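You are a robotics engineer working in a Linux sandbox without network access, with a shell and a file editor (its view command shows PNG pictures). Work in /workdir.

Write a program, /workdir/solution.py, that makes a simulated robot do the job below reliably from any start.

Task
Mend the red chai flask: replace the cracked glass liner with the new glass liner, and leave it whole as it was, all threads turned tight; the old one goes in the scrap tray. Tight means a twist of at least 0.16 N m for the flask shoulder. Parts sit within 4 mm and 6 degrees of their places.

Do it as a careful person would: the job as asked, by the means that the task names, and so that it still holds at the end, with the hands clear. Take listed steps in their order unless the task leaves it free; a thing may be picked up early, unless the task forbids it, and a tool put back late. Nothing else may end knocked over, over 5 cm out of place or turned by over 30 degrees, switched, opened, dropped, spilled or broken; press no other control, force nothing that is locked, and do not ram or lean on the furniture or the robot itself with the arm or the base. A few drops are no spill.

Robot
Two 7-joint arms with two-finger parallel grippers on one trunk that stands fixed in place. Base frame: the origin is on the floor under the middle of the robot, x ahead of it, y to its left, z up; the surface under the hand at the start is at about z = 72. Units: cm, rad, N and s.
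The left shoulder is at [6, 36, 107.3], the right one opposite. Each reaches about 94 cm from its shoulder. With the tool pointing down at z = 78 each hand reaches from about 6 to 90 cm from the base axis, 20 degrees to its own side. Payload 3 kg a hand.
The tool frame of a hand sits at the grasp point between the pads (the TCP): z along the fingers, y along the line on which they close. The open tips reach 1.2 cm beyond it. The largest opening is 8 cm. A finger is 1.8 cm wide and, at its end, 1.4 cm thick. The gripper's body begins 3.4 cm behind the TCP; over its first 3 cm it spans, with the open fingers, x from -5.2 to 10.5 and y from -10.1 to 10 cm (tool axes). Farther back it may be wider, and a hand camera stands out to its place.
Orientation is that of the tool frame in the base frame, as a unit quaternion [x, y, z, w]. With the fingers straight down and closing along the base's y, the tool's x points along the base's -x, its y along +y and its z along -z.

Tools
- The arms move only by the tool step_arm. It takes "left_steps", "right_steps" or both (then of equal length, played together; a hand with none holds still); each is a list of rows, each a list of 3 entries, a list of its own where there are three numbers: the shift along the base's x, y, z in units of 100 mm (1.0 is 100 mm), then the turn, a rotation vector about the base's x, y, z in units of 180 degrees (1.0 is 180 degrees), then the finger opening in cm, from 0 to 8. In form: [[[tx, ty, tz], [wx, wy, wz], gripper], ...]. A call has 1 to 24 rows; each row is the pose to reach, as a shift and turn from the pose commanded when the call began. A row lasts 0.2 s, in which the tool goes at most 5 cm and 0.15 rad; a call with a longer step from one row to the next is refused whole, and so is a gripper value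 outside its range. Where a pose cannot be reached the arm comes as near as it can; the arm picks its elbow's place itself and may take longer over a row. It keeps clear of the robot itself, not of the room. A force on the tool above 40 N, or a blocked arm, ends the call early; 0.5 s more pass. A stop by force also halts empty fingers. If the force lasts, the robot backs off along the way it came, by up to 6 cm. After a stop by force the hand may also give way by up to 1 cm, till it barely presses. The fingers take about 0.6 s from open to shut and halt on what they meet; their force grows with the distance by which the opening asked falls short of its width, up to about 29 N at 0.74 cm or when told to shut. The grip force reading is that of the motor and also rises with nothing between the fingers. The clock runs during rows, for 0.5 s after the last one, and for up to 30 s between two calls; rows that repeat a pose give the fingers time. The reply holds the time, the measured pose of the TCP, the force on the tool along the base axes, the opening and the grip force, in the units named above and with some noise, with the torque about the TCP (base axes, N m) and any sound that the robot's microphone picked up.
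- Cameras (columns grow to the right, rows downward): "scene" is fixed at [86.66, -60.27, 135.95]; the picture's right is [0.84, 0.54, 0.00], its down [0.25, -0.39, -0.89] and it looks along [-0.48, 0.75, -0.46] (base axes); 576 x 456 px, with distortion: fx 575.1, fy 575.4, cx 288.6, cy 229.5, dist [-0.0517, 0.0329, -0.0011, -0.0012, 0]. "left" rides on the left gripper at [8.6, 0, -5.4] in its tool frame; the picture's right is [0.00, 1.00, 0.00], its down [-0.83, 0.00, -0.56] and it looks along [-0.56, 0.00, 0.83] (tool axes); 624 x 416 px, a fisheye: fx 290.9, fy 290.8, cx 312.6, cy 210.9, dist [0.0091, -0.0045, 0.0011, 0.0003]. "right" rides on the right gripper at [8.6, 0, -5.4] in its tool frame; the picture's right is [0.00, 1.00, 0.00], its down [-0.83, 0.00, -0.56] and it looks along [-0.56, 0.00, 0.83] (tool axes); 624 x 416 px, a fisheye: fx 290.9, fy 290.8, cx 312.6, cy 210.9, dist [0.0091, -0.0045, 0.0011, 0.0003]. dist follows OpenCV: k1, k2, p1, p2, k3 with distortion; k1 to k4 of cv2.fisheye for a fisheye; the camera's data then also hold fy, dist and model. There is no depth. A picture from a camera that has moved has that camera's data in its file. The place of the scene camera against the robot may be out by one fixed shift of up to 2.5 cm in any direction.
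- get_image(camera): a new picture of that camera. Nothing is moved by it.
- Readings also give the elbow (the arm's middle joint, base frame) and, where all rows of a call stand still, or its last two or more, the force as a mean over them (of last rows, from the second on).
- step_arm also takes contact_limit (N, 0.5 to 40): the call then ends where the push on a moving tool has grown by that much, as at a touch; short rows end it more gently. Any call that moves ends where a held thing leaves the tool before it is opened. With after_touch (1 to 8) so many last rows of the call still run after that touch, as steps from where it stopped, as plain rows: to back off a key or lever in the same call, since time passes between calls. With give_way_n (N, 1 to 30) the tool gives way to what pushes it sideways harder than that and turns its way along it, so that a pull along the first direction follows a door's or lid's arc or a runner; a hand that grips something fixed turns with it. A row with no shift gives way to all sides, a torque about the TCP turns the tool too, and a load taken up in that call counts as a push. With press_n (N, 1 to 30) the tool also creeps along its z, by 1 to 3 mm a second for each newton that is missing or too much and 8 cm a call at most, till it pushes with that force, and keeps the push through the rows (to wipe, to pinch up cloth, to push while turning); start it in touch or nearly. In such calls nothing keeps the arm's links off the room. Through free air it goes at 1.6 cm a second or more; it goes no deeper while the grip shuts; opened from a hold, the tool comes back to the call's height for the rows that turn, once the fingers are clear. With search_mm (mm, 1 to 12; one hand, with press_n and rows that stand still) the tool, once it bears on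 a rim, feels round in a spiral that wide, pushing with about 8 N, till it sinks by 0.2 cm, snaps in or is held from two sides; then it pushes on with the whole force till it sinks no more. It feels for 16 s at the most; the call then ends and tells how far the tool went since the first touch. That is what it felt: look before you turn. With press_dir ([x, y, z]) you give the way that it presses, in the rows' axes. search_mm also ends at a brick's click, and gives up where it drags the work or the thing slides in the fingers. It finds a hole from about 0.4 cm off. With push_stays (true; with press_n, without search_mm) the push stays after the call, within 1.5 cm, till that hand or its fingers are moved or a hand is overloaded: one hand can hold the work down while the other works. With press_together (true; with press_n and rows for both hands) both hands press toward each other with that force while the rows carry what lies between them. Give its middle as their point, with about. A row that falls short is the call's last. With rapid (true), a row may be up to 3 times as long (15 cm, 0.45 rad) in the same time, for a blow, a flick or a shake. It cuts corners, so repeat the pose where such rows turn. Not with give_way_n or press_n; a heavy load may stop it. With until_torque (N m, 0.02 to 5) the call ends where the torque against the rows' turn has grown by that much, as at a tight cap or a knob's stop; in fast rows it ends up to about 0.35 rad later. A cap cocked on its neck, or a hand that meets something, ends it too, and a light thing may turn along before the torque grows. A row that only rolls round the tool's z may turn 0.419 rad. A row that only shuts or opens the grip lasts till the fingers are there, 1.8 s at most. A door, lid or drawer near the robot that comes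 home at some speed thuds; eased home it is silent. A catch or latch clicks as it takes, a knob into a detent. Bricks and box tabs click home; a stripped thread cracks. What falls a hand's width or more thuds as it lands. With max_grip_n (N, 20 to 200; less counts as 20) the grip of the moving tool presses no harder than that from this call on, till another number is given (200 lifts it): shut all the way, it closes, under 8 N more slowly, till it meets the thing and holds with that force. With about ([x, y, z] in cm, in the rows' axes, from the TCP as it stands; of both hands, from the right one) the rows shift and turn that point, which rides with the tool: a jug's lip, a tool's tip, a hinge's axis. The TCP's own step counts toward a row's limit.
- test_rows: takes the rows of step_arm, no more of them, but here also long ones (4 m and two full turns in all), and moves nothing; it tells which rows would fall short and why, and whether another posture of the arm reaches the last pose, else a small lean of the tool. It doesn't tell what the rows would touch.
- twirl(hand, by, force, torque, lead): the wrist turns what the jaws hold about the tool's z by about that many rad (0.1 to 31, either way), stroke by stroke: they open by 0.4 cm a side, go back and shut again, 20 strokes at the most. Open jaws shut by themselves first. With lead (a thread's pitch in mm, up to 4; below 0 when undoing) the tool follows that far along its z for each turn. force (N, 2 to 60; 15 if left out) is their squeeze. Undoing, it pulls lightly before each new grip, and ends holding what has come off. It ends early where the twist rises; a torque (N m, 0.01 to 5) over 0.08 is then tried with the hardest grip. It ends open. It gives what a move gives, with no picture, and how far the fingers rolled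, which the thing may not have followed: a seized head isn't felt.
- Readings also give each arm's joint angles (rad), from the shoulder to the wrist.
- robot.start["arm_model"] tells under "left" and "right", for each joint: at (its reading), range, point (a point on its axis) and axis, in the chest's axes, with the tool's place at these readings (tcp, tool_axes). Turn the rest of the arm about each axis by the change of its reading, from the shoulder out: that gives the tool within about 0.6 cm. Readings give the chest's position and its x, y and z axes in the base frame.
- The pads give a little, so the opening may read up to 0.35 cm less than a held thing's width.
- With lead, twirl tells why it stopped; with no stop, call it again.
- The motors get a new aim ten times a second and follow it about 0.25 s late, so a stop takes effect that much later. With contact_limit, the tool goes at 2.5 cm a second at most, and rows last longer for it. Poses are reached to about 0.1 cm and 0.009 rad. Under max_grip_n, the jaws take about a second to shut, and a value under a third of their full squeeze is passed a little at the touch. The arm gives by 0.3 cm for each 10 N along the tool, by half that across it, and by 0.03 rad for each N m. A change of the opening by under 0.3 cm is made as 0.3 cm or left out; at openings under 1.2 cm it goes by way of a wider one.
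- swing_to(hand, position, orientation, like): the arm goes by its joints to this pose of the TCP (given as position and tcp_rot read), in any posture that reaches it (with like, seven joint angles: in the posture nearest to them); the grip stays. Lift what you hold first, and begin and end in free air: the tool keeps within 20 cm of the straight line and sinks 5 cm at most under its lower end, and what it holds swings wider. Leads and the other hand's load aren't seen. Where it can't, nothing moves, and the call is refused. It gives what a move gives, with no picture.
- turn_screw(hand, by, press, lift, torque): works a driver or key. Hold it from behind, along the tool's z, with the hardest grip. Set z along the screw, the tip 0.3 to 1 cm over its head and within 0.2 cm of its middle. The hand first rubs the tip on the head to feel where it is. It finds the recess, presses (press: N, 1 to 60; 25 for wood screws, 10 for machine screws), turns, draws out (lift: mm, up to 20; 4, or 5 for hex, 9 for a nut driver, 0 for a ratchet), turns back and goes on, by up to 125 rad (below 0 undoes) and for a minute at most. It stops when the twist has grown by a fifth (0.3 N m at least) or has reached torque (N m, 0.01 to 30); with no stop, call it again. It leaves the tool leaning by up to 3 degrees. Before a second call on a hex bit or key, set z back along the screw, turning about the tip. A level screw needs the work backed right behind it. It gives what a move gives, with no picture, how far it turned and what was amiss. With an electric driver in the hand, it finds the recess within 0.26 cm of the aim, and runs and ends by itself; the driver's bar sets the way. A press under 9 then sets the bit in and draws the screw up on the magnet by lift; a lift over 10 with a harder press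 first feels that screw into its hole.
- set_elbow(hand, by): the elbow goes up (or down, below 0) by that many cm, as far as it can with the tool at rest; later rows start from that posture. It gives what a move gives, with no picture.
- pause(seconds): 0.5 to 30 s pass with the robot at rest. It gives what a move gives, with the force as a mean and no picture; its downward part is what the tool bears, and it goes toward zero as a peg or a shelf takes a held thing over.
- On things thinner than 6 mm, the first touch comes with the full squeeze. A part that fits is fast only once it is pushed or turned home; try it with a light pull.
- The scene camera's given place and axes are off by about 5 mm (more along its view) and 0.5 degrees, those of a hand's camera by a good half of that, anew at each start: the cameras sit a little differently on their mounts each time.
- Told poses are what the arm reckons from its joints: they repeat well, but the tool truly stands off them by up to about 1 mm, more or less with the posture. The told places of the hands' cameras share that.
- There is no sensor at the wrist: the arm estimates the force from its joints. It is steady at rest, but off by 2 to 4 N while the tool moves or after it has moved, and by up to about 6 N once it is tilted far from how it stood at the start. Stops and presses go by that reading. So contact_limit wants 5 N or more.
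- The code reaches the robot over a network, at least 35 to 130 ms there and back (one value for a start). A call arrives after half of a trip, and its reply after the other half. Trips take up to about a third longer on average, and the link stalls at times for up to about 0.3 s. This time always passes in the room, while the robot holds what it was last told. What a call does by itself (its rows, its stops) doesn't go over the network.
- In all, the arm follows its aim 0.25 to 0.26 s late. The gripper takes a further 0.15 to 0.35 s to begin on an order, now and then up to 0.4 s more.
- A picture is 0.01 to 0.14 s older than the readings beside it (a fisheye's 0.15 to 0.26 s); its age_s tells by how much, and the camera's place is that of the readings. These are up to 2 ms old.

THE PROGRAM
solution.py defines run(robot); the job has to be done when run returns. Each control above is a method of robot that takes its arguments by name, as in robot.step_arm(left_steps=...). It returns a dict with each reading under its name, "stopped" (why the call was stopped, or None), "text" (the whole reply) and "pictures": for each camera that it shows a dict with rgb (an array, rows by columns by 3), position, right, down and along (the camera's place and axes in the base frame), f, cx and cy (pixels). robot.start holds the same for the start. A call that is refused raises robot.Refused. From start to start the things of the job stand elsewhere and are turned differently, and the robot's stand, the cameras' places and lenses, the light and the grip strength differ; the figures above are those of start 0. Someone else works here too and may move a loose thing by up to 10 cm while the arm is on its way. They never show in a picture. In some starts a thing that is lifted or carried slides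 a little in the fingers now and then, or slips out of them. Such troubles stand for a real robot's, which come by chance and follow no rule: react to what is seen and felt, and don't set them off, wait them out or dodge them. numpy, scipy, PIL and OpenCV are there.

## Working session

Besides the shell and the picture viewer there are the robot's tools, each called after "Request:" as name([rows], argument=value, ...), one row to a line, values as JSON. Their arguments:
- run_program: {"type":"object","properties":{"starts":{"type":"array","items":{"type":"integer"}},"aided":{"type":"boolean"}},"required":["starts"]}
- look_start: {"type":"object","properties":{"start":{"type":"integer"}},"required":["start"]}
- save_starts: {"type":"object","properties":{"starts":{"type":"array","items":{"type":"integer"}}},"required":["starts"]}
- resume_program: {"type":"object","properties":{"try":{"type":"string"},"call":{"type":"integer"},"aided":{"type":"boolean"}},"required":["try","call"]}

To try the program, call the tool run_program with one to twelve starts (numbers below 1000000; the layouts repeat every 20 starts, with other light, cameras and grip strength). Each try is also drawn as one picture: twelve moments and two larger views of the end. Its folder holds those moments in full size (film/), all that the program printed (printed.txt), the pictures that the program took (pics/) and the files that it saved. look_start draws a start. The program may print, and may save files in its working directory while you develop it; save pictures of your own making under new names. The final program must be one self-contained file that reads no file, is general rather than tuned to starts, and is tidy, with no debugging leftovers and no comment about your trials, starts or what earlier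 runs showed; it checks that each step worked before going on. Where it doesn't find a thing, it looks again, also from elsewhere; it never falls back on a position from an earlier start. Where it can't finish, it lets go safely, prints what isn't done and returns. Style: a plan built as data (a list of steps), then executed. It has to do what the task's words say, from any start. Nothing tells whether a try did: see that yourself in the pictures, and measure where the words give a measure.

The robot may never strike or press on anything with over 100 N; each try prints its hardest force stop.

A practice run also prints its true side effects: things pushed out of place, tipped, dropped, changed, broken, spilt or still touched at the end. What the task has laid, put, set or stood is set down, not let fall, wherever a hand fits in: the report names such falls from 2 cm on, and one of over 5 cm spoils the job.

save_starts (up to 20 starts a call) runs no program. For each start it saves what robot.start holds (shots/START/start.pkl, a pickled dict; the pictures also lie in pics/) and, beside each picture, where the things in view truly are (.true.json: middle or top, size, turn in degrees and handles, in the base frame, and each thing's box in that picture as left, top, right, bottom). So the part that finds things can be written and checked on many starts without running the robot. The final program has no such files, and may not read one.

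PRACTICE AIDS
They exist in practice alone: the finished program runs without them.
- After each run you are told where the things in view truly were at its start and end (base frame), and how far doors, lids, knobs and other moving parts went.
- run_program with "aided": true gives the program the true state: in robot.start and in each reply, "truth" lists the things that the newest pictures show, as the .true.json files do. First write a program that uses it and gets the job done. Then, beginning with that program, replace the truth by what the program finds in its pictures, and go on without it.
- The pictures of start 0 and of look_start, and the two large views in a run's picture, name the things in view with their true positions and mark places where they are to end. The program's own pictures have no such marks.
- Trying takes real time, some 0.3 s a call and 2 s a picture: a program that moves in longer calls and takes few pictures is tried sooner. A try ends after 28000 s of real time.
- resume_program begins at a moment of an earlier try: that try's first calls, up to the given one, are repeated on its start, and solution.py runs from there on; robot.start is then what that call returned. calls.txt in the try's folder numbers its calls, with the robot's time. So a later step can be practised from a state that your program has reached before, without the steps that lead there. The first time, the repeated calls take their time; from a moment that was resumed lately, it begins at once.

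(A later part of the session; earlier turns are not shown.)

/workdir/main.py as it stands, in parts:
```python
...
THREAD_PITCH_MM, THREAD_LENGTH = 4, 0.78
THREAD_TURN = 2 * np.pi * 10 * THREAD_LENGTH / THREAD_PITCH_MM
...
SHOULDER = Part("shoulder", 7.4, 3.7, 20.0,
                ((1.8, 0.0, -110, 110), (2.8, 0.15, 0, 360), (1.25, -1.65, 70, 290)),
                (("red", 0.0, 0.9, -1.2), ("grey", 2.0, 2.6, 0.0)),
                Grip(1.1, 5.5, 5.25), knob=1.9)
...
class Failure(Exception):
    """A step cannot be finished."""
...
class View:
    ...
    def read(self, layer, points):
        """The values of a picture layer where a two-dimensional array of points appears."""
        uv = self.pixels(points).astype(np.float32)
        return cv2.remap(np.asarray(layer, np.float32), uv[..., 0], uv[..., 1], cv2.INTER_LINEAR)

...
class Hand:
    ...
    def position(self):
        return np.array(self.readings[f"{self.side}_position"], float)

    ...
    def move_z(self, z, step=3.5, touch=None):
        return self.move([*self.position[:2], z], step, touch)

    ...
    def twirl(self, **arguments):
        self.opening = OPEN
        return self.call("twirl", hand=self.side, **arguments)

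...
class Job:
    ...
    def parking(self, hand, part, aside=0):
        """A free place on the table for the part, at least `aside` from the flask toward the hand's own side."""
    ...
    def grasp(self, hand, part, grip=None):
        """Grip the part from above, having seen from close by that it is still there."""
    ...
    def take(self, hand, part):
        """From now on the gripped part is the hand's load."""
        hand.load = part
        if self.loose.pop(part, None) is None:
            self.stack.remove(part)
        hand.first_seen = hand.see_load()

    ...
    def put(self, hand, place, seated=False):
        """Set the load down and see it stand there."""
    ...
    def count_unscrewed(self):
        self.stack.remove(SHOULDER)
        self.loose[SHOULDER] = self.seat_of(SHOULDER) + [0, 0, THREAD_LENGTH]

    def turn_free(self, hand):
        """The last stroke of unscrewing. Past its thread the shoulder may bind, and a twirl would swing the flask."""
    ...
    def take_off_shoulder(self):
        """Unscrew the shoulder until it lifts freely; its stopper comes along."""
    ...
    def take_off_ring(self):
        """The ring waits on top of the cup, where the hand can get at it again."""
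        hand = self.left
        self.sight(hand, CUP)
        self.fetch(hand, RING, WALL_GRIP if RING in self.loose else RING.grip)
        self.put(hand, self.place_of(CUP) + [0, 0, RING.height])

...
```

```bash
cd /workdir; sed -n 760,1090p main.py
```

```text
    def put(self, hand, place, seated=False):
        """Set the load down and see it stand there."""
        part, grip = hand.load, hand.held_by
        yaw = self.yaw_at(hand, part, place, grip)
        self.carry(hand, place, yaw)
        for _ in range(4):
            self.lower(hand, place, yaw)
            if grip is RING.grip:
                hand.move_z(hand.position[2] + 0.15)        # or the opening fingertips would drag the cup
            let_go_at = hand.position + hand.rotation.apply(grip.top)
            hand.grip(grip.opening)
            hand.move_z(place[2] + part.knob + 2.5, step=0.5)
            if grip is WALL_GRIP:
                hand.grip(grip.squeeze)                     # feel whether the ring clings to the inner finger
            if not hand.gripping:
                break
        else:
            raise Failure(f"the {part.name} clings to the fingers")
        hand.release()
        if seated:
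            self.stack.append(part)
        else:
            self.loose[part] = place
        error = (self.sight(hand, part) - let_go_at)[:2] @ heading(yaw + 90)
        if abs(error) < 0.3 and grip is not WALL_GRIP and abs(hand.pose[3] - yaw) < 5:
            hand.camera_shift[0] -= 0.4 * error

    def recover(self):
        """Find a part that has slipped out of the fingers; only at its true height do two views agree on its place."""
        hand = self.loaded_hand()
        part, near = hand.load, hand.position[:2]
        hand.release()
        hand.move_z(max(hand.position[2], SEARCH_Z))
        heights = part.seat + THREAD_LENGTH * (part is SHOULDER), part.height, part.height + CUP.height
        for spot in [near] + [near + 12 * heading(angle) for angle in range(0, 360, 90)]:
            with suppress(Failure):
                views = []
                for yaw in (0, -90 * hand.sign):
                    hand.travel([*spot, SEARCH_Z], yaw)
                    views.append(hand.look())
                pairs = [[locate(view, part, np.r_[spot, TABLE + height], 15) for view in views] for height in heights]
                pairs = [(apart(a, b), (a + b) / 2) for a, b in pairs if a is not None and b is not None]
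                miss, place = min(pairs, key=lambda pair: pair[0], default=(np.inf, None))
                if miss < 0.6 and not (part is CUP and all(mouth_up(view, place) for view in views)):
                    if self.on_axis(place) and part is not SHOULDER:
                        self.stack.append(part)
                    else:
                        self.loose[part] = place
                    return
        raise Failure(f"the {part.name} has fallen and does not stand upright anywhere near")

    def count_unscrewed(self):
        self.stack.remove(SHOULDER)
        self.loose[SHOULDER] = self.seat_of(SHOULDER) + [0, 0, THREAD_LENGTH]

    def turn_free(self, hand):
        """The last stroke of unscrewing. Past its thread the shoulder may bind, and a twirl would swing the flask."""
        (x, y, z), closing = hand.position, hand.held_by.squeeze + CLOSING
        hand.release()
        hand.move([x, y, z, -75])
        hand.grip(*closing)
        if not hand.move([x, y, z + 0.15, 45], twist=0.3):
            hand.grip(*closing)                             # a fresh grip takes the strain off

    def straighten_stopper(self, hand):
        """If a jolt has wedged the stopper, take its knob from both sides of the lean and turn it upright."""
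        grip = STOPPER.grip
        for _ in range(5):
            seat = self.sight(hand, SHOULDER) + [0, 0, SHOULDER.knob]
            top, lean, toward = find_stopper(hand.look(), self.place_of(SHOULDER))
            if lean < ASKEW:
                return
            yaw = (toward + 135) % 180 - 135
            tilt = lean / 2 * heading(toward) @ heading(yaw)
            hand.travel(top + [0, 0, LOOK_HEIGHT], yaw)
            hand.opening = grip.opening
            hand.move([*top + [0, 0, 2.5], yaw, 90 - tilt], step=1.0)
            if hand.move(top, step=0.2, touch=8):
                hand.grip(*grip.squeeze + CLOSING)
                hand.follow([[*place + [0, 0, lift], yaw, pitch] for place, lift, pitch in
                             ((top, 0.6, 90 - tilt), (seat, 0.7, 90 + tilt), (seat, 0.2, 90 + tilt))], step=0.12)
            hand.release()
            hand.move_z(seat[2] + 4, step=0.5)
        raise Failure("the stopper does not sit straight in the shoulder")

    # The steps.

    def clear_handle(self):
        """Stand the new liner aside if the right hand needs its place."""
        hand = self.right
        place = self.sight(hand, NEW_LINER)
        if (self.corridor() & (apart(CELLS, place) < NEW_LINER.radius + 1.5)).any():
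            spot = self.parking(hand, NEW_LINER, aside=15)
            self.fetch(hand, NEW_LINER)
            self.put(hand, spot)

    def hold_flask(self):
        """The right hand takes the handle from the side while the left camera watches from above."""
        hand, top = self.right, self.stack[-1]

        def pose(reach, z, pitch=HOLD_PITCH):
            return [*(self.axis + reach * heading(self.handle)), z, self.handle, pitch]

        for _ in range(3):
            self.left.rest()
            self.sight(hand, top)
            axis = self.axis
            hand.move_z(103)
            hand.opening = 4.0
            hand.follow([pose(13, 102, 60), pose(13, 99)])
            hand.move(pose(11.5, TABLE + HANDLE_HEIGHT), step=1.0, touch=12)
            self.sight(self.left, top)
            unmoved = apart(self.axis, axis) < 0.7
            if unmoved and hand.move(pose(HANDLE_REACH, TABLE + HANDLE_HEIGHT), step=0.5, touch=10):
                hand.grip(0)
                if abs(hand.width - HANDLE_WIDTH) < 0.3:
                    self.held = True
                    self.sight(self.left, top)
                    return
            self.let_go()
        raise Failure("the handle cannot be gripped")

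    def let_go(self):
        """The right hand leaves the handle the way it came."""
        hand = self.right
        self.left.rest()
        if self.held:                                       # the flask may have swivelled about its handle
            self.handle = bearing(hand.position[:2] - self.axis)
        hand.grip(4.0)
        self.held = False
        yaw = hand.pose[3]
        back = hand.position[:2] + 5 * heading(yaw)
        hand.move(back, step=1.5)
        hand.follow([[*back, 99, yaw, HOLD_PITCH], [*back, 102, yaw, 60], [*back, 103, 0, 90]])

    def take_off_cup(self):
        """The cup is a snap fit, so it takes the full grip to pull it off."""
        hand = self.left
        self.fetch(hand, CUP)
        if self.on_axis(hand.position):
            hand.grip(0)
            clear = hand.position[2] + 1.5
            if not any(hand.move_z(clear, step=0.2) for _ in range(3)):
                raise Failure("the cup does not come off")
            hand.grip(CUP.grip.squeeze)
        self.put(hand, self.parking(hand, CUP))

    def take_off_shoulder(self):
        """Unscrew the shoulder until it lifts freely; its stopper comes along."""
        hand = self.left
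        if SHOULDER in self.stack:
            self.grasp(hand, SHOULDER)
            hand.twirl(by=0.8 - THREAD_TURN, force=25, lead=-THREAD_PITCH_MM)
            self.count_unscrewed()
        for _ in range(7):
            self.grasp(hand, SHOULDER)
            if hand.position[2] > TABLE + CASING.seat:
                self.turn_free(hand)
            if hand.gripping and hand.move_z(hand.position[2] + 1.2, step=0.15, touch=10):
                self.take(hand, SHOULDER)
                self.put(hand, self.parking(hand, SHOULDER))
                return
        raise Failure("the shoulder does not come off")

    def take_off_ring(self):
        """The ring waits on top of the cup, where the hand can get at it again."""
        hand = self.left
        self.sight(hand, CUP)
        self.fetch(hand, RING, WALL_GRIP if RING in self.loose else RING.grip)
        self.put(hand, self.place_of(CUP) + [0, 0, RING.height])

    def scrap_old_liner(self):
        """Done only when the cracked liner is seen standing in the tray."""
        hand = self.left
        for _ in range(4):
            hand.travel([*self.tray[0][:2], TRAVEL_Z], 0)
            place = self.sight_tray(hand)
            if apart(self.sight(hand, OLD_LINER), place) < 2:
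                return
            self.fetch(hand, OLD_LINER)
            self.carry(hand, place, self.yaw_at(hand, OLD_LINER, place, NECK_GRIP))
            self.put(hand, self.sight_tray(hand))
        raise Failure("the cracked liner is not in the scrap tray")

    def insert_new_liner(self):
        """The casing stands free meanwhile, so it is seen once more just before the liner goes in."""
        hand = self.right
        if NEW_LINER in self.stack:
            return
        self.sight(hand, CASING)
        self.fetch(hand, NEW_LINER)
        self.carry(hand, self.axis + [0, -11], 0)
        hand.move_z(TABLE + CASING.seat + NEW_LINER.height + 1.7, step=1.0)
        seen = locate(hand.look(), CASING, self.seat_of(CASING), 12)
        if seen is not None and apart(seen, self.axis) > 0.5:
            self.axis = seen[:2]
        self.put(hand, self.seat_of(NEW_LINER), seated=True)

    def put_on_ring(self):
        """Done only when the ring is seen lying flat round the liner's neck."""
        hand = self.left
        for _ in range(4):
            self.sight(hand, CASING if RING in self.stack else NEW_LINER)
            neck = self.seat_of(RING)
            if RING not in self.stack:
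                self.fetch(hand, RING, WALL_GRIP)
                self.put(hand, neck, seated=True)
            pose, support = fit(hand.look(), RING, self.seat_of(RING), np.diag([0.25, 0.25, 0.15, 0.15, 0.15]))
            if support > 0.5 and np.hypot(*pose[3:]) < 0.1 and apart(pose, neck) < 0.6:
                return
            self.take_off_ring()
        raise Failure("the seal ring does not sit flat on the neck")

    def screw_on_shoulder(self):
        """Done only when the twist has risen and the shoulder is seen to have gone down its thread."""
        hand = self.left
        for _ in range(3):
            if not self.on_axis(self.place_of(SHOULDER)):
                self.sight(hand, CASING)
                self.fetch(hand, SHOULDER)
                self.put(hand, self.seat_of(SHOULDER) + [0, 0, THREAD_LENGTH])
            self.straighten_stopper(hand)
            before = fit_height(hand.look(), SHOULDER, self.loose[SHOULDER])[0]
            self.grasp(hand, SHOULDER)
            del self.loose[SHOULDER]
            self.stack.append(SHOULDER)
            stops = [hand.twirl(by=by, force=20, lead=THREAD_PITCH_MM, torque=TIGHT_TORQUE) for by in (20, 8)]
            hand.release()
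            place = self.sight(hand, SHOULDER)
            sunk = before[2] - fit_height(hand.look(), SHOULDER, place)[0][2]
            if "torque" in stops[-1] and sunk > THREAD_LENGTH / 2:
                self.straighten_stopper(hand)
                return
            self.count_unscrewed()
            self.take_off_shoulder()
        raise Failure("the shoulder does not screw down tight")

    def push_on_cup(self):
        """Stand the cup on the shoulder and press it with the fingertips until it is heard to snap."""
        hand = self.left
        if CUP not in self.stack:
            self.fetch(hand, CUP)
            self.put(hand, self.seat_of(CUP), seated=True)
        top = self.sight(hand, CUP) + [0, 0, FINGERTIP]
        hand.opening = 1.5
        hand.move(top + [0, 0, 1.2], step=1.0)
        hand.heard = ""
        for force in (8, 18, 27, 36):
            hand.move([*top[:2], max(top[2] - 1.6, hand.position[2] - 2.2)], step=0.1, touch=force)
            if "snap" in hand.heard:
                break
        else:
            raise Failure("the cup does not snap on")
        hand.opening = OPEN
        self.sight(hand, CUP)

    def finish(self):
        """See that all still stands as it was left, and take the hands away."""
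        self.right.rest()
        self.scrap_old_liner()
        self.sight(self.left, CUP)
        self.left.rest()

    # Working through the plan.

    def attempt(self, step):
        """Do a step; begin it afresh when a part has slipped or would not go to its place."""
        for _ in range(6):
            try:
                if hand := self.loaded_hand():
                    self.put(hand, self.parking(hand, hand.load))
                return step(self)
            except Failure as trouble:
                if not self.loaded_hand():
                    raise
                print(f"Trying again, as {trouble}.")
                if isinstance(trouble, Dropped):
                    self.recover()
        raise Failure("every try has failed")

    def give_up(self, troubles):
        """Set down whatever is held and take the hands away, as far as that can be done."""
        for hand in (self.left, self.right):
            with suppress(*troubles):
                if hand.load:
                    self.put(hand, self.parking(hand, hand.load))
            with suppress(*troubles):
                if hand.load:
                    hand.move_z(TABLE + FINGERTIP, step=0.3, touch=8)
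            with suppress(*troubles):
                if hand.pose[4] < 45:
                    self.let_go()
                hand.release()
                hand.rest()


PLAN = [
    ("find the flask, the new liner and the scrap tray", Job.survey),
    ("clear the way to the handle", Job.clear_handle),
    ("hold the flask by its handle", Job.hold_flask),
    ("take the cup off", Job.take_off_cup),
    ("unscrew the shoulder", Job.take_off_shoulder),
    ("take the seal ring off", Job.take_off_ring),
    ("put the cracked liner in the scrap tray", Job.scrap_old_liner),
    ("let go of the handle", Job.let_go),
    ("put the new liner in", Job.insert_new_liner),
    ("hold the flask again", Job.hold_flask),
    ("put the seal ring back", Job.put_on_ring),
    ("screw the shoulder on tight", Job.screw_on_shoulder),
    ("push the cup on", Job.push_on_cup),
    ("let go of the flask", Job.let_go),
    ("check the work and take the hands away", Job.finish),
]


def run(robot):
    job = Job(robot)
    for index, (_, step) in enumerate(PLAN):
        try:
            job.attempt(step)
        except (Failure, robot.Refused) as trouble:
            job.give_up((Failure, robot.Refused))
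            print(f"Stopped, as {trouble}. Not done: " + "; ".join(name for name, _ in PLAN[index:]) + ".")
            return
    print("The flask is mended.")
```

```bash
cd /workdir; python - <<'E'
s=open('main.py').read()
old=s[s.index('    def take_off_shoulder(self):'):s.index('    def take_off_ring(self):')]
new='''    def take_off_shoulder(self):
        """Unscrew the shoulder until it lifts freely; its stopper comes along."""
        hand, caught = self.left, SHOULDER in self.stack
        if caught:
            self.grasp(hand, SHOULDER)
            hand.twirl(by=0.8 - THREAD_TURN, force=25, lead=-THREAD_PITCH_MM)
            self.count_unscrewed()
        for _ in range(8):
            self.grasp(hand, SHOULDER)
            if caught:
                self.turn_free(hand)
            caught = not (hand.gripping and hand.move_z(hand.position[2] + 1.2, step=0.15, touch=10))
            if not caught:
                self.take(hand, SHOULDER)
                self.put(hand, self.parking(hand, SHOULDER))
                return
        raise Failure("the shoulder does not come off")

'''
s=s.replace(old,new)
open('main.py','w').write(s)
E
awk 'length>120' main.py; python -m pyflakes main.py 2>&1 | head; python -c "import ast;ast.parse(open('main.py').read())"; cp main.py solution.py; cp main.py tmp/main_052.py; cat lg.sh; ls runs | tail -5
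```

```text
python3.13: No module named pyflakes
#!/bin/bash
# lg.sh RUN FROM TO : compact log
awk -v a=${2:-0} -v b=${3:-9999} '$1>=a && $1<=b' runs/$1*/log.txt | sed -e 's/insert_new_liner/ins/;s/take_off_/off_/;s/clear_handle/clr/;s/hold_flask/hold/;s/scrap_old_liner/scrap/;s/put_on_ring/ring/;s/screw_on_shoulder/screw/;s/push_on_cup/cup/' -e "s/{'contact_limit': \([0-9]*\)}/L\1/;s/stopped in row \([0-9]*\) ([a-z]* hand): /r\1 /;s/the force on the tool changed.*/touch/" | tr -s ' ' | cut -c1-${4:-170}
047_start96
048_start91
049_start91
050_start68
051_start68
```

Request:
run_program(starts=[97])

```text
start 97: the program ran to its end; ended at 803 s after 405 calls; force stops 0; side effects: none; picture: runs/052_start97/film.png
truly, at the start (base frame, cm): new glass liner middle [36.3, -7.6, 80.6], turned 82.0 degrees; flask shoulder middle [44.5, 13.0, 88.3], turned -90.0 degrees; red flask cup middle [44.5, 13.0, 91.8], turned -90.0 degrees; scrap top [49.5, 31.6, 72.4], turned -88.0 degrees; kitchen scale tare button middle [58.9, -16.0, 73.9], slid to -0.0 (shut 0.0, open 0.2); kitchen scale middle [67.5, -10.5, 72.9], turned -90.0 degrees; groundnut bowl middle [62.5, -30.0, 75.4], turned 180.0 degrees; pestle middle [82.5, -12.0, 73.9], turned -85.0 degrees; serving spoon middle [71.0, 5.0, 73.1], turned 180.0 degrees; scrap tray middle [49.5, 31.6, 73.7], turned -88.0 degrees; mortar middle [77.5, -32.5, 76.5], turned 180.0 degrees
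truly, at the end (base frame, cm): flask shoulder middle [44.7, 12.9, 88.3], turned -78.0 degrees; red flask cup middle [44.7, 12.9, 91.8], turned -87.0 degrees; cracked glass liner middle [49.7, 31.6, 81.0], turned -89.0 degrees; scrap top [49.5, 31.6, 72.4], turned -88.0 degrees; scrap tray middle [49.5, 31.6, 73.7], turned -88.0 degrees; milk jug middle [61.5, -46.5, 77.0], turned -80.0 degrees; groundnut bowl middle [62.5, -30.0, 75.4], turned 180.0 degrees; flask casing middle [44.7, 10.9, 79.0], turned -91.0 degrees; kitchen scale tare button middle [58.9, -16.0, 73.9], slid to -0.0 (shut 0.0, open 0.2); ladle middle [71.0, 15.0, 76.4], turned 180.0 degrees
truly, parts that move: kitchen scale tare button slides from 0 (shut) to 2 (open) mm: -0 at the start, -0 to -0 on the way, -0 at the end
The flask is mended.
```

View /workdir/runs/052_start97/film.png

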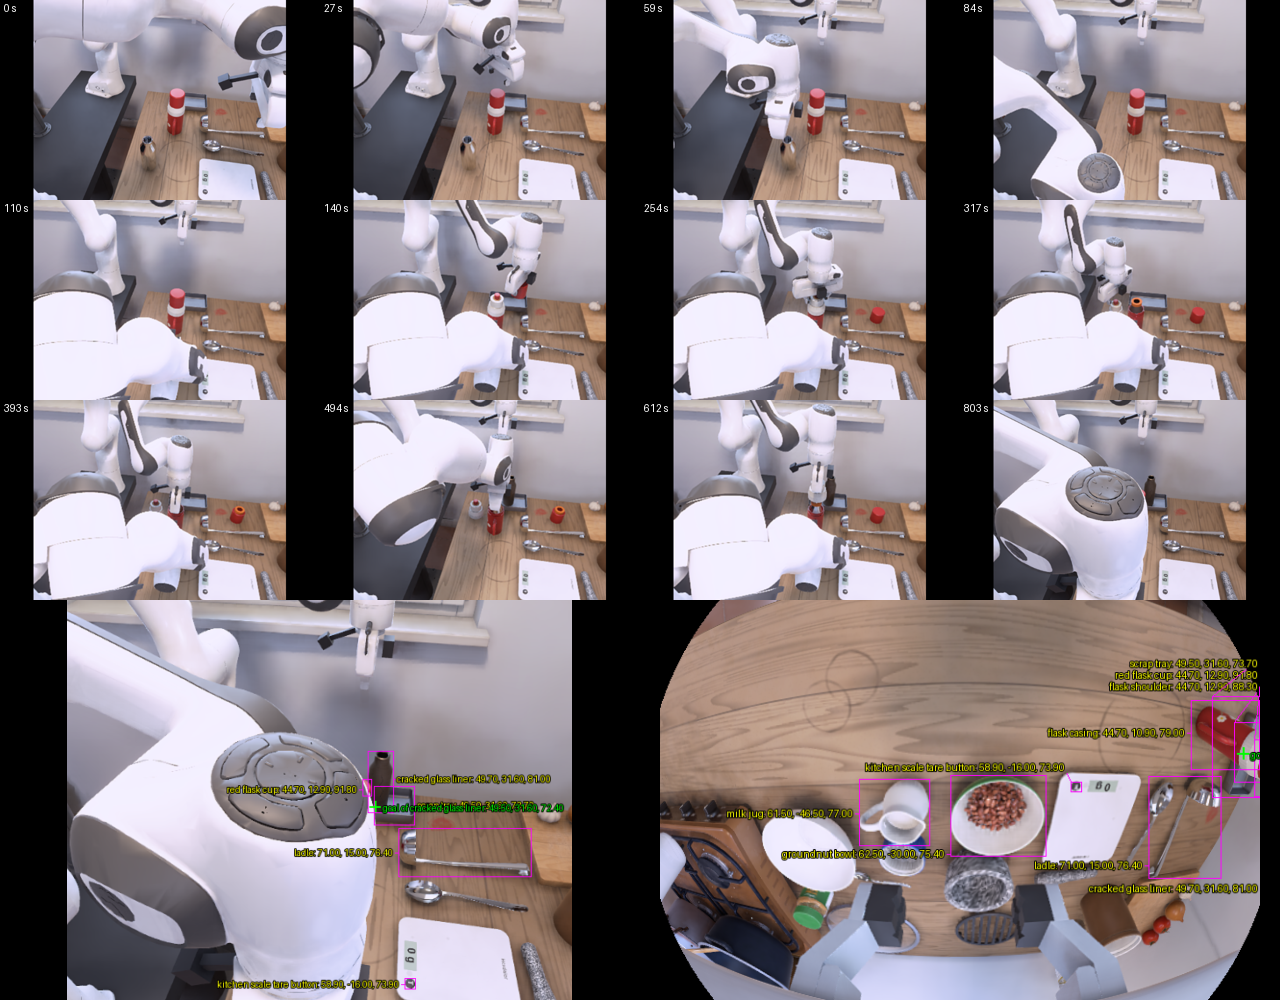

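```bash
cd /workdir; ls runs/052_start97; grep -n -i "twirl\|until_torque" runs/052_start97/calls.txt | cut -c1-260
```

```text
calls.txt
film
film.png
pics
printed.txt
solution.py
98:98 253.9 s twirl
346:346 691.4 s twirl
347:347 704.2 s twirl
```

Request:
run_program(starts=[98,99,100,101,102,103,104,105,106,107,108,111])

```text
start 98: the program ran to its end; ended at 810 s after 430 calls; force stops 0; side effects: none; picture: runs/053_start98/film.png
truly, at the start (base frame, cm): new glass liner middle [54.2, -11.8, 80.6], turned 155.0 degrees; flask shoulder middle [54.5, 3.0, 88.3], turned -90.0 degrees; red flask cup middle [54.5, 3.0, 91.8], turned -90.0 degrees; scrap top [55.9, 18.5, 72.4], turned -99.0 degrees; kitchen scale tare button middle [68.9, -26.0, 73.9], slid to -0.0 (shut 0.0, open 0.2); flask casing middle [54.5, 1.0, 79.0], turned -90.0 degrees; scrap tray middle [55.9, 18.5, 73.7], turned -99.0 degrees; groundnut bowl middle [72.5, -40.0, 75.4], turned 180.0 degrees; kitchen scale middle [77.5, -20.5, 72.9], turned -90.0 degrees
truly, at the end (base frame, cm): flask shoulder middle [54.7, 2.9, 88.3], turned -76.0 degrees; red flask cup middle [54.7, 2.9, 91.8], turned -85.0 degrees; cracked glass liner middle [56.2, 18.3, 81.0], turned -88.0 degrees; scrap top [55.9, 18.5, 72.4], turned -99.0 degrees; scrap tray middle [55.9, 18.5, 73.7], turned -99.0 degrees; kitchen scale tare button middle [68.9, -26.0, 73.9], slid to -0.0 (shut 0.0, open 0.2); groundnut bowl middle [72.5, -40.0, 75.4], turned 180.0 degrees
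truly, parts that move: kitchen scale tare button slides from 0 (shut) to 2 (open) mm: -0 at the start, -0 to -0 on the way, -0 at the end; left table drawer slides from 0 (shut) to 320 (open) mm: 0 at the start, 0 to 0 on the way, 0 at the end; right table drawer slides from 0 (shut) to 320 (open) mm: -0 at the start, -0 to -0 on the way, -0 at the end
Trying again, as the cracked liner slipped out of the fingers.
The flask is mended.

start 99: the program ran to its end; ended at 798 s after 424 calls; force stops 0; side effects: none; picture: runs/053_start99/film.png
truly, at the start (base frame, cm): new glass liner middle [41.5, -10.2, 80.6], turned -127.0 degrees; flask shoulder middle [44.5, 8.0, 88.3], turned -90.0 degrees; red flask cup middle [44.5, 8.0, 91.8], turned -90.0 degrees; scrap top [39.6, 24.6, 72.4], turned -100.0 degrees
truly, at the end (base frame, cm): flask shoulder middle [44.5, 7.9, 88.3], turned -75.0 degrees; red flask cup middle [44.5, 7.9, 91.8], turned -87.0 degrees; cracked glass liner middle [40.1, 24.5, 81.0], turned -91.0 degrees; scrap top [39.6, 24.6, 72.4], turned -100.0 degrees; scrap tray middle [39.6, 24.6, 73.7], turned -100.0 degrees; groundnut bowl middle [62.5, -35.0, 75.4], turned 180.0 degrees; milk jug middle [61.5, -51.5, 77.0], turned -80.0 degrees; kitchen scale tare button middle [58.9, -21.0, 73.9], slid to -0.0 (shut 0.0, open 0.2); flask casing middle [44.5, 5.9, 79.0], turned -90.0 degrees
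truly, parts that move: kitchen scale tare button slides from 0 (shut) to 2 (open) mm: -0 at the start, -0 to -0 on the way, -0 at the end
The flask is mended.

start 100: the program ran to its end; ended at 786 s after 400 calls; force stops 0; side effects: none; picture: runs/053_start100/film.png
truly, at the start (base frame, cm): new glass liner middle [49.0, -12.8, 80.6], turned -1.0 degrees; flask shoulder middle [59.5, 3.0, 88.3], turned -90.0 degrees; red flask cup middle [59.5, 3.0, 91.8], turned -90.0 degrees; scrap top [64.1, 17.0, 72.4], turned -94.0 degrees; flask casing middle [59.5, 1.0, 79.0], turned -90.0 degrees; kitchen scale tare button middle [73.9, -26.0, 73.9], slid to -0.0 (shut 0.0, open 0.2)
truly, at the end (base frame, cm): flask shoulder middle [59.6, 3.0, 88.3], turned -74.0 degrees; red flask cup middle [59.6, 3.0, 91.8], turned -87.0 degrees; cracked glass liner middle [64.3, 16.8, 81.0], turned -89.0 degrees; scrap tray middle [64.1, 17.0, 73.7], turned -94.0 degrees
truly, parts that move: kitchen scale tare button slides from 0 (shut) to 2 (open) mm: -0 at the start, -0 to -0 on the way, -0 at the end; left table drawer slides from 0 (shut) to 320 (open) mm: 0 at the start, 0 to 0 on the way, 0 at the end
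The flask is mended.

start 101: the program ran to its end; ended at 813 s after 402 calls; force stops 0; side effects: none; picture: runs/053_start101/film.png
truly, at the start (base frame, cm): new glass liner middle [54.7, -10.5, 80.6], turned -158.0 degrees; flask shoulder middle [49.5, 3.0, 88.3], turned -90.0 degrees; red flask cup middle [49.5, 3.0, 91.8], turned -90.0 degrees; scrap top [43.6, 20.7, 72.4], turned -91.0 degrees; kitchen scale tare button middle [63.9, -26.0, 73.9], slid to -0.0 (shut 0.0, open 0.2); flask casing middle [49.5, 1.0, 79.0], turned -90.0 degrees; scrap tray middle [43.6, 20.7, 73.7], turned -91.0 degrees; kitchen scale middle [72.5, -20.5, 72.9], turned -90.0 degrees; groundnut bowl middle [67.5, -40.0, 75.4], turned 180.0 degrees; ladle middle [76.0, 5.0, 76.4], turned 180.0 degrees; serving spoon middle [76.0, -5.0, 73.1], turned 180.0 degrees
truly, at the end (base frame, cm): flask shoulder middle [49.9, 3.0, 88.3], turned -77.0 degrees; red flask cup middle [49.9, 3.0, 91.8], turned -88.0 degrees; cracked glass liner middle [43.6, 20.6, 81.0], turned -90.0 degrees; scrap top [43.6, 20.7, 72.4], turned -91.0 degrees; scrap tray middle [43.6, 20.7, 73.7], turned -91.0 degrees; kitchen scale tare button middle [63.9, -26.0, 73.9], slid to -0.0 (shut 0.0, open 0.2); groundnut bowl middle [67.5, -40.0, 75.4], turned 180.0 degrees; milk jug middle [66.5, -56.5, 77.0], turned -80.0 degrees
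truly, parts that move: kitchen scale tare button slides from 0 (shut) to 2 (open) mm: -0 at the start, -0 to -0 on the way, -0 at the end
The flask is mended.

start 102: the program ran to its end; ended at 808 s after 425 calls; force stops 0; side effects: none; picture: runs/053_start102/film.png
truly, at the start (base frame, cm): new glass liner middle [48.1, 6.4, 80.6], turned 119.0 degrees; flask shoulder middle [59.5, 13.0, 88.3], turned -90.0 degrees; red flask cup middle [59.5, 13.0, 91.8], turned -90.0 degrees; scrap top [59.9, 29.7, 72.4], turned -86.0 degrees; scrap tray middle [59.9, 29.7, 73.7], turned -86.0 degrees; flask casing middle [59.5, 11.0, 79.0], turned -90.0 degrees
truly, at the end (base frame, cm): flask shoulder middle [59.5, 12.9, 88.3], turned -45.0 degrees; red flask cup middle [59.5, 12.9, 91.8], turned -89.0 degrees; cracked glass liner middle [60.4, 29.6, 81.0], turned -88.0 degrees; scrap top [59.9, 29.7, 72.4], turned -86.0 degrees; scrap tray middle [59.9, 29.7, 73.7], turned -86.0 degrees; flask casing middle [59.5, 10.9, 79.0], turned -89.0 degrees
truly, parts that move: kitchen scale tare button slides from 0 (shut) to 2 (open) mm: -0 at the start, -0 to -0 on the way, -0 at the end
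The flask is mended.

start 103: the program ran to its end; ended at 341 s after 144 calls; force stops 0; side effects: cf stopper on the floor; picture: runs/053_start103/film.png
truly, at the start (base frame, cm): new glass liner middle [61.6, -7.9, 80.6], turned -165.0 degrees; flask shoulder middle [59.5, 8.0, 88.3], turned -90.0 degrees; red flask cup middle [59.5, 8.0, 91.8], turned -90.0 degrees; scrap top [55.8, 18.8, 72.4], turned -89.0 degrees; flask casing middle [59.5, 6.0, 79.0], turned -90.0 degrees; kitchen scale tare button middle [73.9, -21.0, 73.9], slid to -0.0 (shut 0.0, open 0.2)
truly, at the end (base frame, cm): new glass liner middle [61.2, -38.6, 80.6], turned 135.0 degrees; seal ring middle [59.5, 8.1, 89.5], turned -90.0 degrees; flask shoulder middle [52.8, 18.8, 75.7], turned 67.0 degrees; red flask cup middle [76.1, 22.9, 74.9], turned -164.0 degrees; cracked glass liner middle [59.5, 8.1, 81.2], turned -90.0 degrees; scrap top [55.7, 18.8, 72.4], turned -89.0 degrees; scrap tray middle [55.7, 18.8, 73.7], turned -89.0 degrees; flask casing middle [59.5, 6.0, 79.0], turned -90.0 degrees
truly, parts that move: kitchen scale tare button slides from 0 (shut) to 2 (open) mm: -0 at the start, -0 to -0 on the way, -0 at the end
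Trying again, as the shoulder slipped out of the fingers.
Stopped, as the shoulder has fallen and does not stand upright anywhere near. Not done: unscrew the shoulder; take the seal ring off; put the cracked liner in the scrap tray; let go of the handle; put the new liner in; hold the flask again; put the seal ring back; screw the shoulder on tight; push the cup on; let go of the flask; check the work and take the hands away.

start 104: the program ran to its end; ended at 807 s after 405 calls; force stops 0; side effects: none; picture: runs/053_start104/film.png
truly, at the start (base frame, cm): new glass liner middle [50.5, -22.6, 80.6], turned -39.0 degrees; flask shoulder middle [49.5, 3.0, 88.3], turned -90.0 degrees; red flask cup middle [49.5, 3.0, 91.8], turned -90.0 degrees; scrap top [56.2, 21.9, 72.4], turned -90.0 degrees; scrap tray middle [56.2, 21.9, 73.7], turned -90.0 degrees; kitchen scale tare button middle [63.9, -26.0, 73.9], slid to -0.0 (shut 0.0, open 0.2); flask casing middle [49.5, 1.0, 79.0], turned -90.0 degrees; ladle middle [76.0, 5.0, 76.4], turned 180.0 degrees; kitchen scale middle [72.5, -20.5, 72.9], turned -90.0 degrees; groundnut bowl middle [67.5, -40.0, 75.4], turned 180.0 degrees
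truly, at the end (base frame, cm): flask shoulder middle [49.7, 2.9, 88.3], turned -81.0 degrees; red flask cup middle [49.7, 2.9, 91.8], turned -90.0 degrees; cracked glass liner middle [56.2, 21.9, 81.0], turned -89.0 degrees; scrap top [56.2, 21.9, 72.4], turned -90.0 degrees; scrap tray middle [56.2, 21.9, 73.7], turned -90.0 degrees; kitchen scale tare button middle [63.9, -26.0, 73.9], slid to -0.0 (shut 0.0, open 0.2); groundnut bowl middle [67.5, -40.0, 75.4], turned 180.0 degrees; milk jug middle [66.5, -56.5, 77.0], turned -80.0 degrees
truly, parts that move: kitchen scale tare button slides from 0 (shut) to 2 (open) mm: -0 at the start, -0 to -0 on the way, -0 at the end
The flask is mended.

start 105: the program ran to its end; ended at 883 s after 464 calls; force stops 0; side effects: none; picture: runs/053_start105/film.png
truly, at the start (base frame, cm): new glass liner middle [35.1, -12.4, 80.6], turned -49.0 degrees; flask shoulder middle [44.5, 3.0, 88.3], turned -90.0 degrees; red flask cup middle [44.5, 3.0, 91.8], turned -90.0 degrees; scrap top [38.7, 16.1, 72.4], turned -85.0 degrees; kitchen scale tare button middle [58.9, -26.0, 73.9], slid to -0.0 (shut 0.0, open 0.2); kitchen scale middle [67.5, -20.5, 72.9], turned -90.0 degrees; groundnut bowl middle [62.5, -40.0, 75.4], turned 180.0 degrees
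truly, at the end (base frame, cm): flask shoulder middle [44.8, 3.0, 88.3], turned -77.0 degrees; red flask cup middle [44.8, 3.0, 91.8], turned -83.0 degrees; cracked glass liner middle [39.2, 16.0, 81.0], turned -88.0 degrees; scrap top [38.7, 16.1, 72.4], turned -85.0 degrees; groundnut bowl middle [62.5, -40.0, 75.4], turned 180.0 degrees; kitchen scale tare button middle [58.9, -26.0, 73.9], slid to -0.0 (shut 0.0, open 0.2); scrap tray middle [38.7, 16.1, 73.7], turned -85.0 degrees; milk jug middle [61.5, -56.5, 77.0], turned -80.0 degrees; kitchen scale middle [67.5, -20.5, 72.9], turned -90.0 degrees
truly, parts that move: kitchen scale tare button slides from 0 (shut) to 2 (open) mm: -0 at the start, -0 to -0 on the way, -0 at the end
Trying again, as the cup slipped out of the fingers.
Trying again, as the cup slipped out of the fingers.
The flask is mended.

start 106: the program ran to its end; ended at 785 s after 399 calls; force stops 0; side effects: none; picture: runs/053_start106/film.png
truly, at the start (base frame, cm): new glass liner middle [43.2, -14.4, 80.6], turned -116.0 degrees; flask shoulder middle [44.5, 3.0, 88.3], turned -90.0 degrees; red flask cup middle [44.5, 3.0, 91.8], turned -90.0 degrees; scrap top [39.8, 18.0, 72.4], turned -71.0 degrees; kitchen scale tare button middle [58.9, -26.0, 73.9], slid to -0.0 (shut 0.0, open 0.2); kitchen scale middle [67.5, -20.5, 72.9], turned -90.0 degrees; groundnut bowl middle [62.5, -40.0, 75.4], turned 180.0 degrees; mortar middle [77.5, -42.5, 76.5], turned 180.0 degrees; pestle middle [82.5, -22.0, 73.9], turned -85.0 degrees; serving spoon middle [71.0, -5.0, 73.1], turned 180.0 degrees; scrap tray middle [39.8, 18.0, 73.7], turned -71.0 degrees
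truly, at the end (base frame, cm): flask shoulder middle [44.6, 2.9, 88.3], turned -79.0 degrees; red flask cup middle [44.6, 2.9, 91.8], turned -88.0 degrees; cracked glass liner middle [40.2, 18.3, 81.0], turned -89.0 degrees; scrap top [39.8, 18.0, 72.4], turned -71.0 degrees; groundnut bowl middle [62.5, -40.0, 75.4], turned 180.0 degrees; kitchen scale tare button middle [58.9, -26.0, 73.9], slid to -0.0 (shut 0.0, open 0.2); scrap tray middle [39.8, 18.0, 73.7], turned -71.0 degrees; milk jug middle [61.5, -56.5, 77.0], turned -80.0 degrees; kitchen scale middle [67.5, -20.5, 72.9], turned -90.0 degrees
truly, parts that move: kitchen scale tare button slides from 0 (shut) to 2 (open) mm: -0 at the start, -0 to -0 on the way, -0 at the end
The flask is mended.

start 107: the program ran to its end; ended at 802 s after 403 calls; force stops 0; side effects: none; picture: runs/053_start107/film.png
truly, at the start (base frame, cm): new glass liner middle [59.8, -22.0, 80.6], turned -155.0 degrees; flask shoulder middle [59.5, 3.0, 88.3], turned -90.0 degrees; red flask cup middle [59.5, 3.0, 91.8], turned -90.0 degrees; scrap top [65.0, 17.6, 72.4], turned -96.0 degrees; flask casing middle [59.5, 1.0, 79.0], turned -90.0 degrees; scrap tray middle [65.0, 17.6, 73.7], turned -96.0 degrees; kitchen scale tare button middle [73.9, -26.0, 73.9], slid to -0.0 (shut 0.0, open 0.2)
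truly, at the end (base frame, cm): flask shoulder middle [59.7, 2.9, 88.3], turned -76.0 degrees; red flask cup middle [59.7, 2.9, 91.8], turned -85.0 degrees; cracked glass liner middle [65.7, 17.7, 81.0], turned -89.0 degrees; scrap top [65.0, 17.6, 72.4], turned -96.0 degrees; scrap tray middle [65.0, 17.6, 73.7], turned -96.0 degrees
truly, parts that move: kitchen scale tare button slides from 0 (shut) to 2 (open) mm: -0 at the start, -0 to -0 on the way, -0 at the end
The flask is mended.

start 108: the program ran to its end; ended at 801 s after 407 calls; force stops 0; side effects: none; picture: runs/053_start108/film.png
truly, at the start (base frame, cm): new glass liner middle [47.1, -8.9, 80.6], turned -67.0 degrees; flask shoulder middle [54.5, 8.0, 88.3], turned -90.0 degrees; red flask cup middle [54.5, 8.0, 91.8], turned -90.0 degrees; scrap top [49.9, 23.5, 72.4], turned -105.0 degrees; kitchen scale tare button middle [68.9, -21.0, 73.9], slid to -0.0 (shut 0.0, open 0.2)
truly, at the end (base frame, cm): flask shoulder middle [54.9, 7.9, 88.3], turned -80.0 degrees; red flask cup middle [54.9, 7.9, 91.8], turned -89.0 degrees; cracked glass liner middle [50.4, 23.3, 81.0], turned -89.0 degrees; scrap top [49.9, 23.5, 72.4], turned -105.0 degrees; scrap tray middle [49.9, 23.5, 73.7], turned -105.0 degrees; flask casing middle [54.9, 5.9, 79.0], turned -91.0 degrees; groundnut bowl middle [72.5, -35.0, 75.4], turned 180.0 degrees; milk jug middle [71.5, -51.5, 77.0], turned -80.0 degrees; kitchen scale tare button middle [68.9, -21.0, 73.9], slid to -0.0 (shut 0.0, open 0.2)
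truly, parts that move: kitchen scale tare button slides from 0 (shut) to 2 (open) mm: -0 at the start, -0 to -0 on the way, -0 at the end
The flask is mended.

start 111: the program ran to its end; ended at 798 s after 409 calls; force stops 0; side effects: none; picture: runs/053_start111/film.png
truly, at the start (base frame, cm): new glass liner middle [41.1, -21.7, 80.6], turned 116.0 degrees; flask shoulder middle [49.5, 3.0, 88.3], turned -90.0 degrees; red flask cup middle [49.5, 3.0, 91.8], turned -90.0 degrees; scrap top [47.5, 16.0, 72.4], turned -90.0 degrees; scrap tray middle [47.5, 16.0, 73.7], turned -90.0 degrees; flask casing middle [49.5, 1.0, 79.0], turned -90.0 degrees; ladle middle [76.0, 5.0, 76.4], turned 180.0 degrees
truly, at the end (base frame, cm): flask shoulder middle [49.6, 2.9, 88.3], turned -38.0 degrees; red flask cup middle [49.6, 2.9, 91.8], turned -89.0 degrees; cracked glass liner middle [47.6, 15.8, 81.0], turned -90.0 degrees; scrap top [47.5, 16.0, 72.4], turned -90.0 degrees; scrap tray middle [47.5, 16.0, 73.7], turned -90.0 degrees; groundnut bowl middle [67.5, -40.0, 75.4], turned 180.0 degrees; kitchen scale tare button middle [63.9, -26.0, 73.9], slid to -0.0 (shut 0.0, open 0.2); milk jug middle [66.5, -56.5, 77.0], turned -80.0 degrees
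truly, parts that move: kitchen scale tare button slides from 0 (shut) to 2 (open) mm: -0 at the start, -0 to -0 on the way, -0 at the end
The flask is mended.
```

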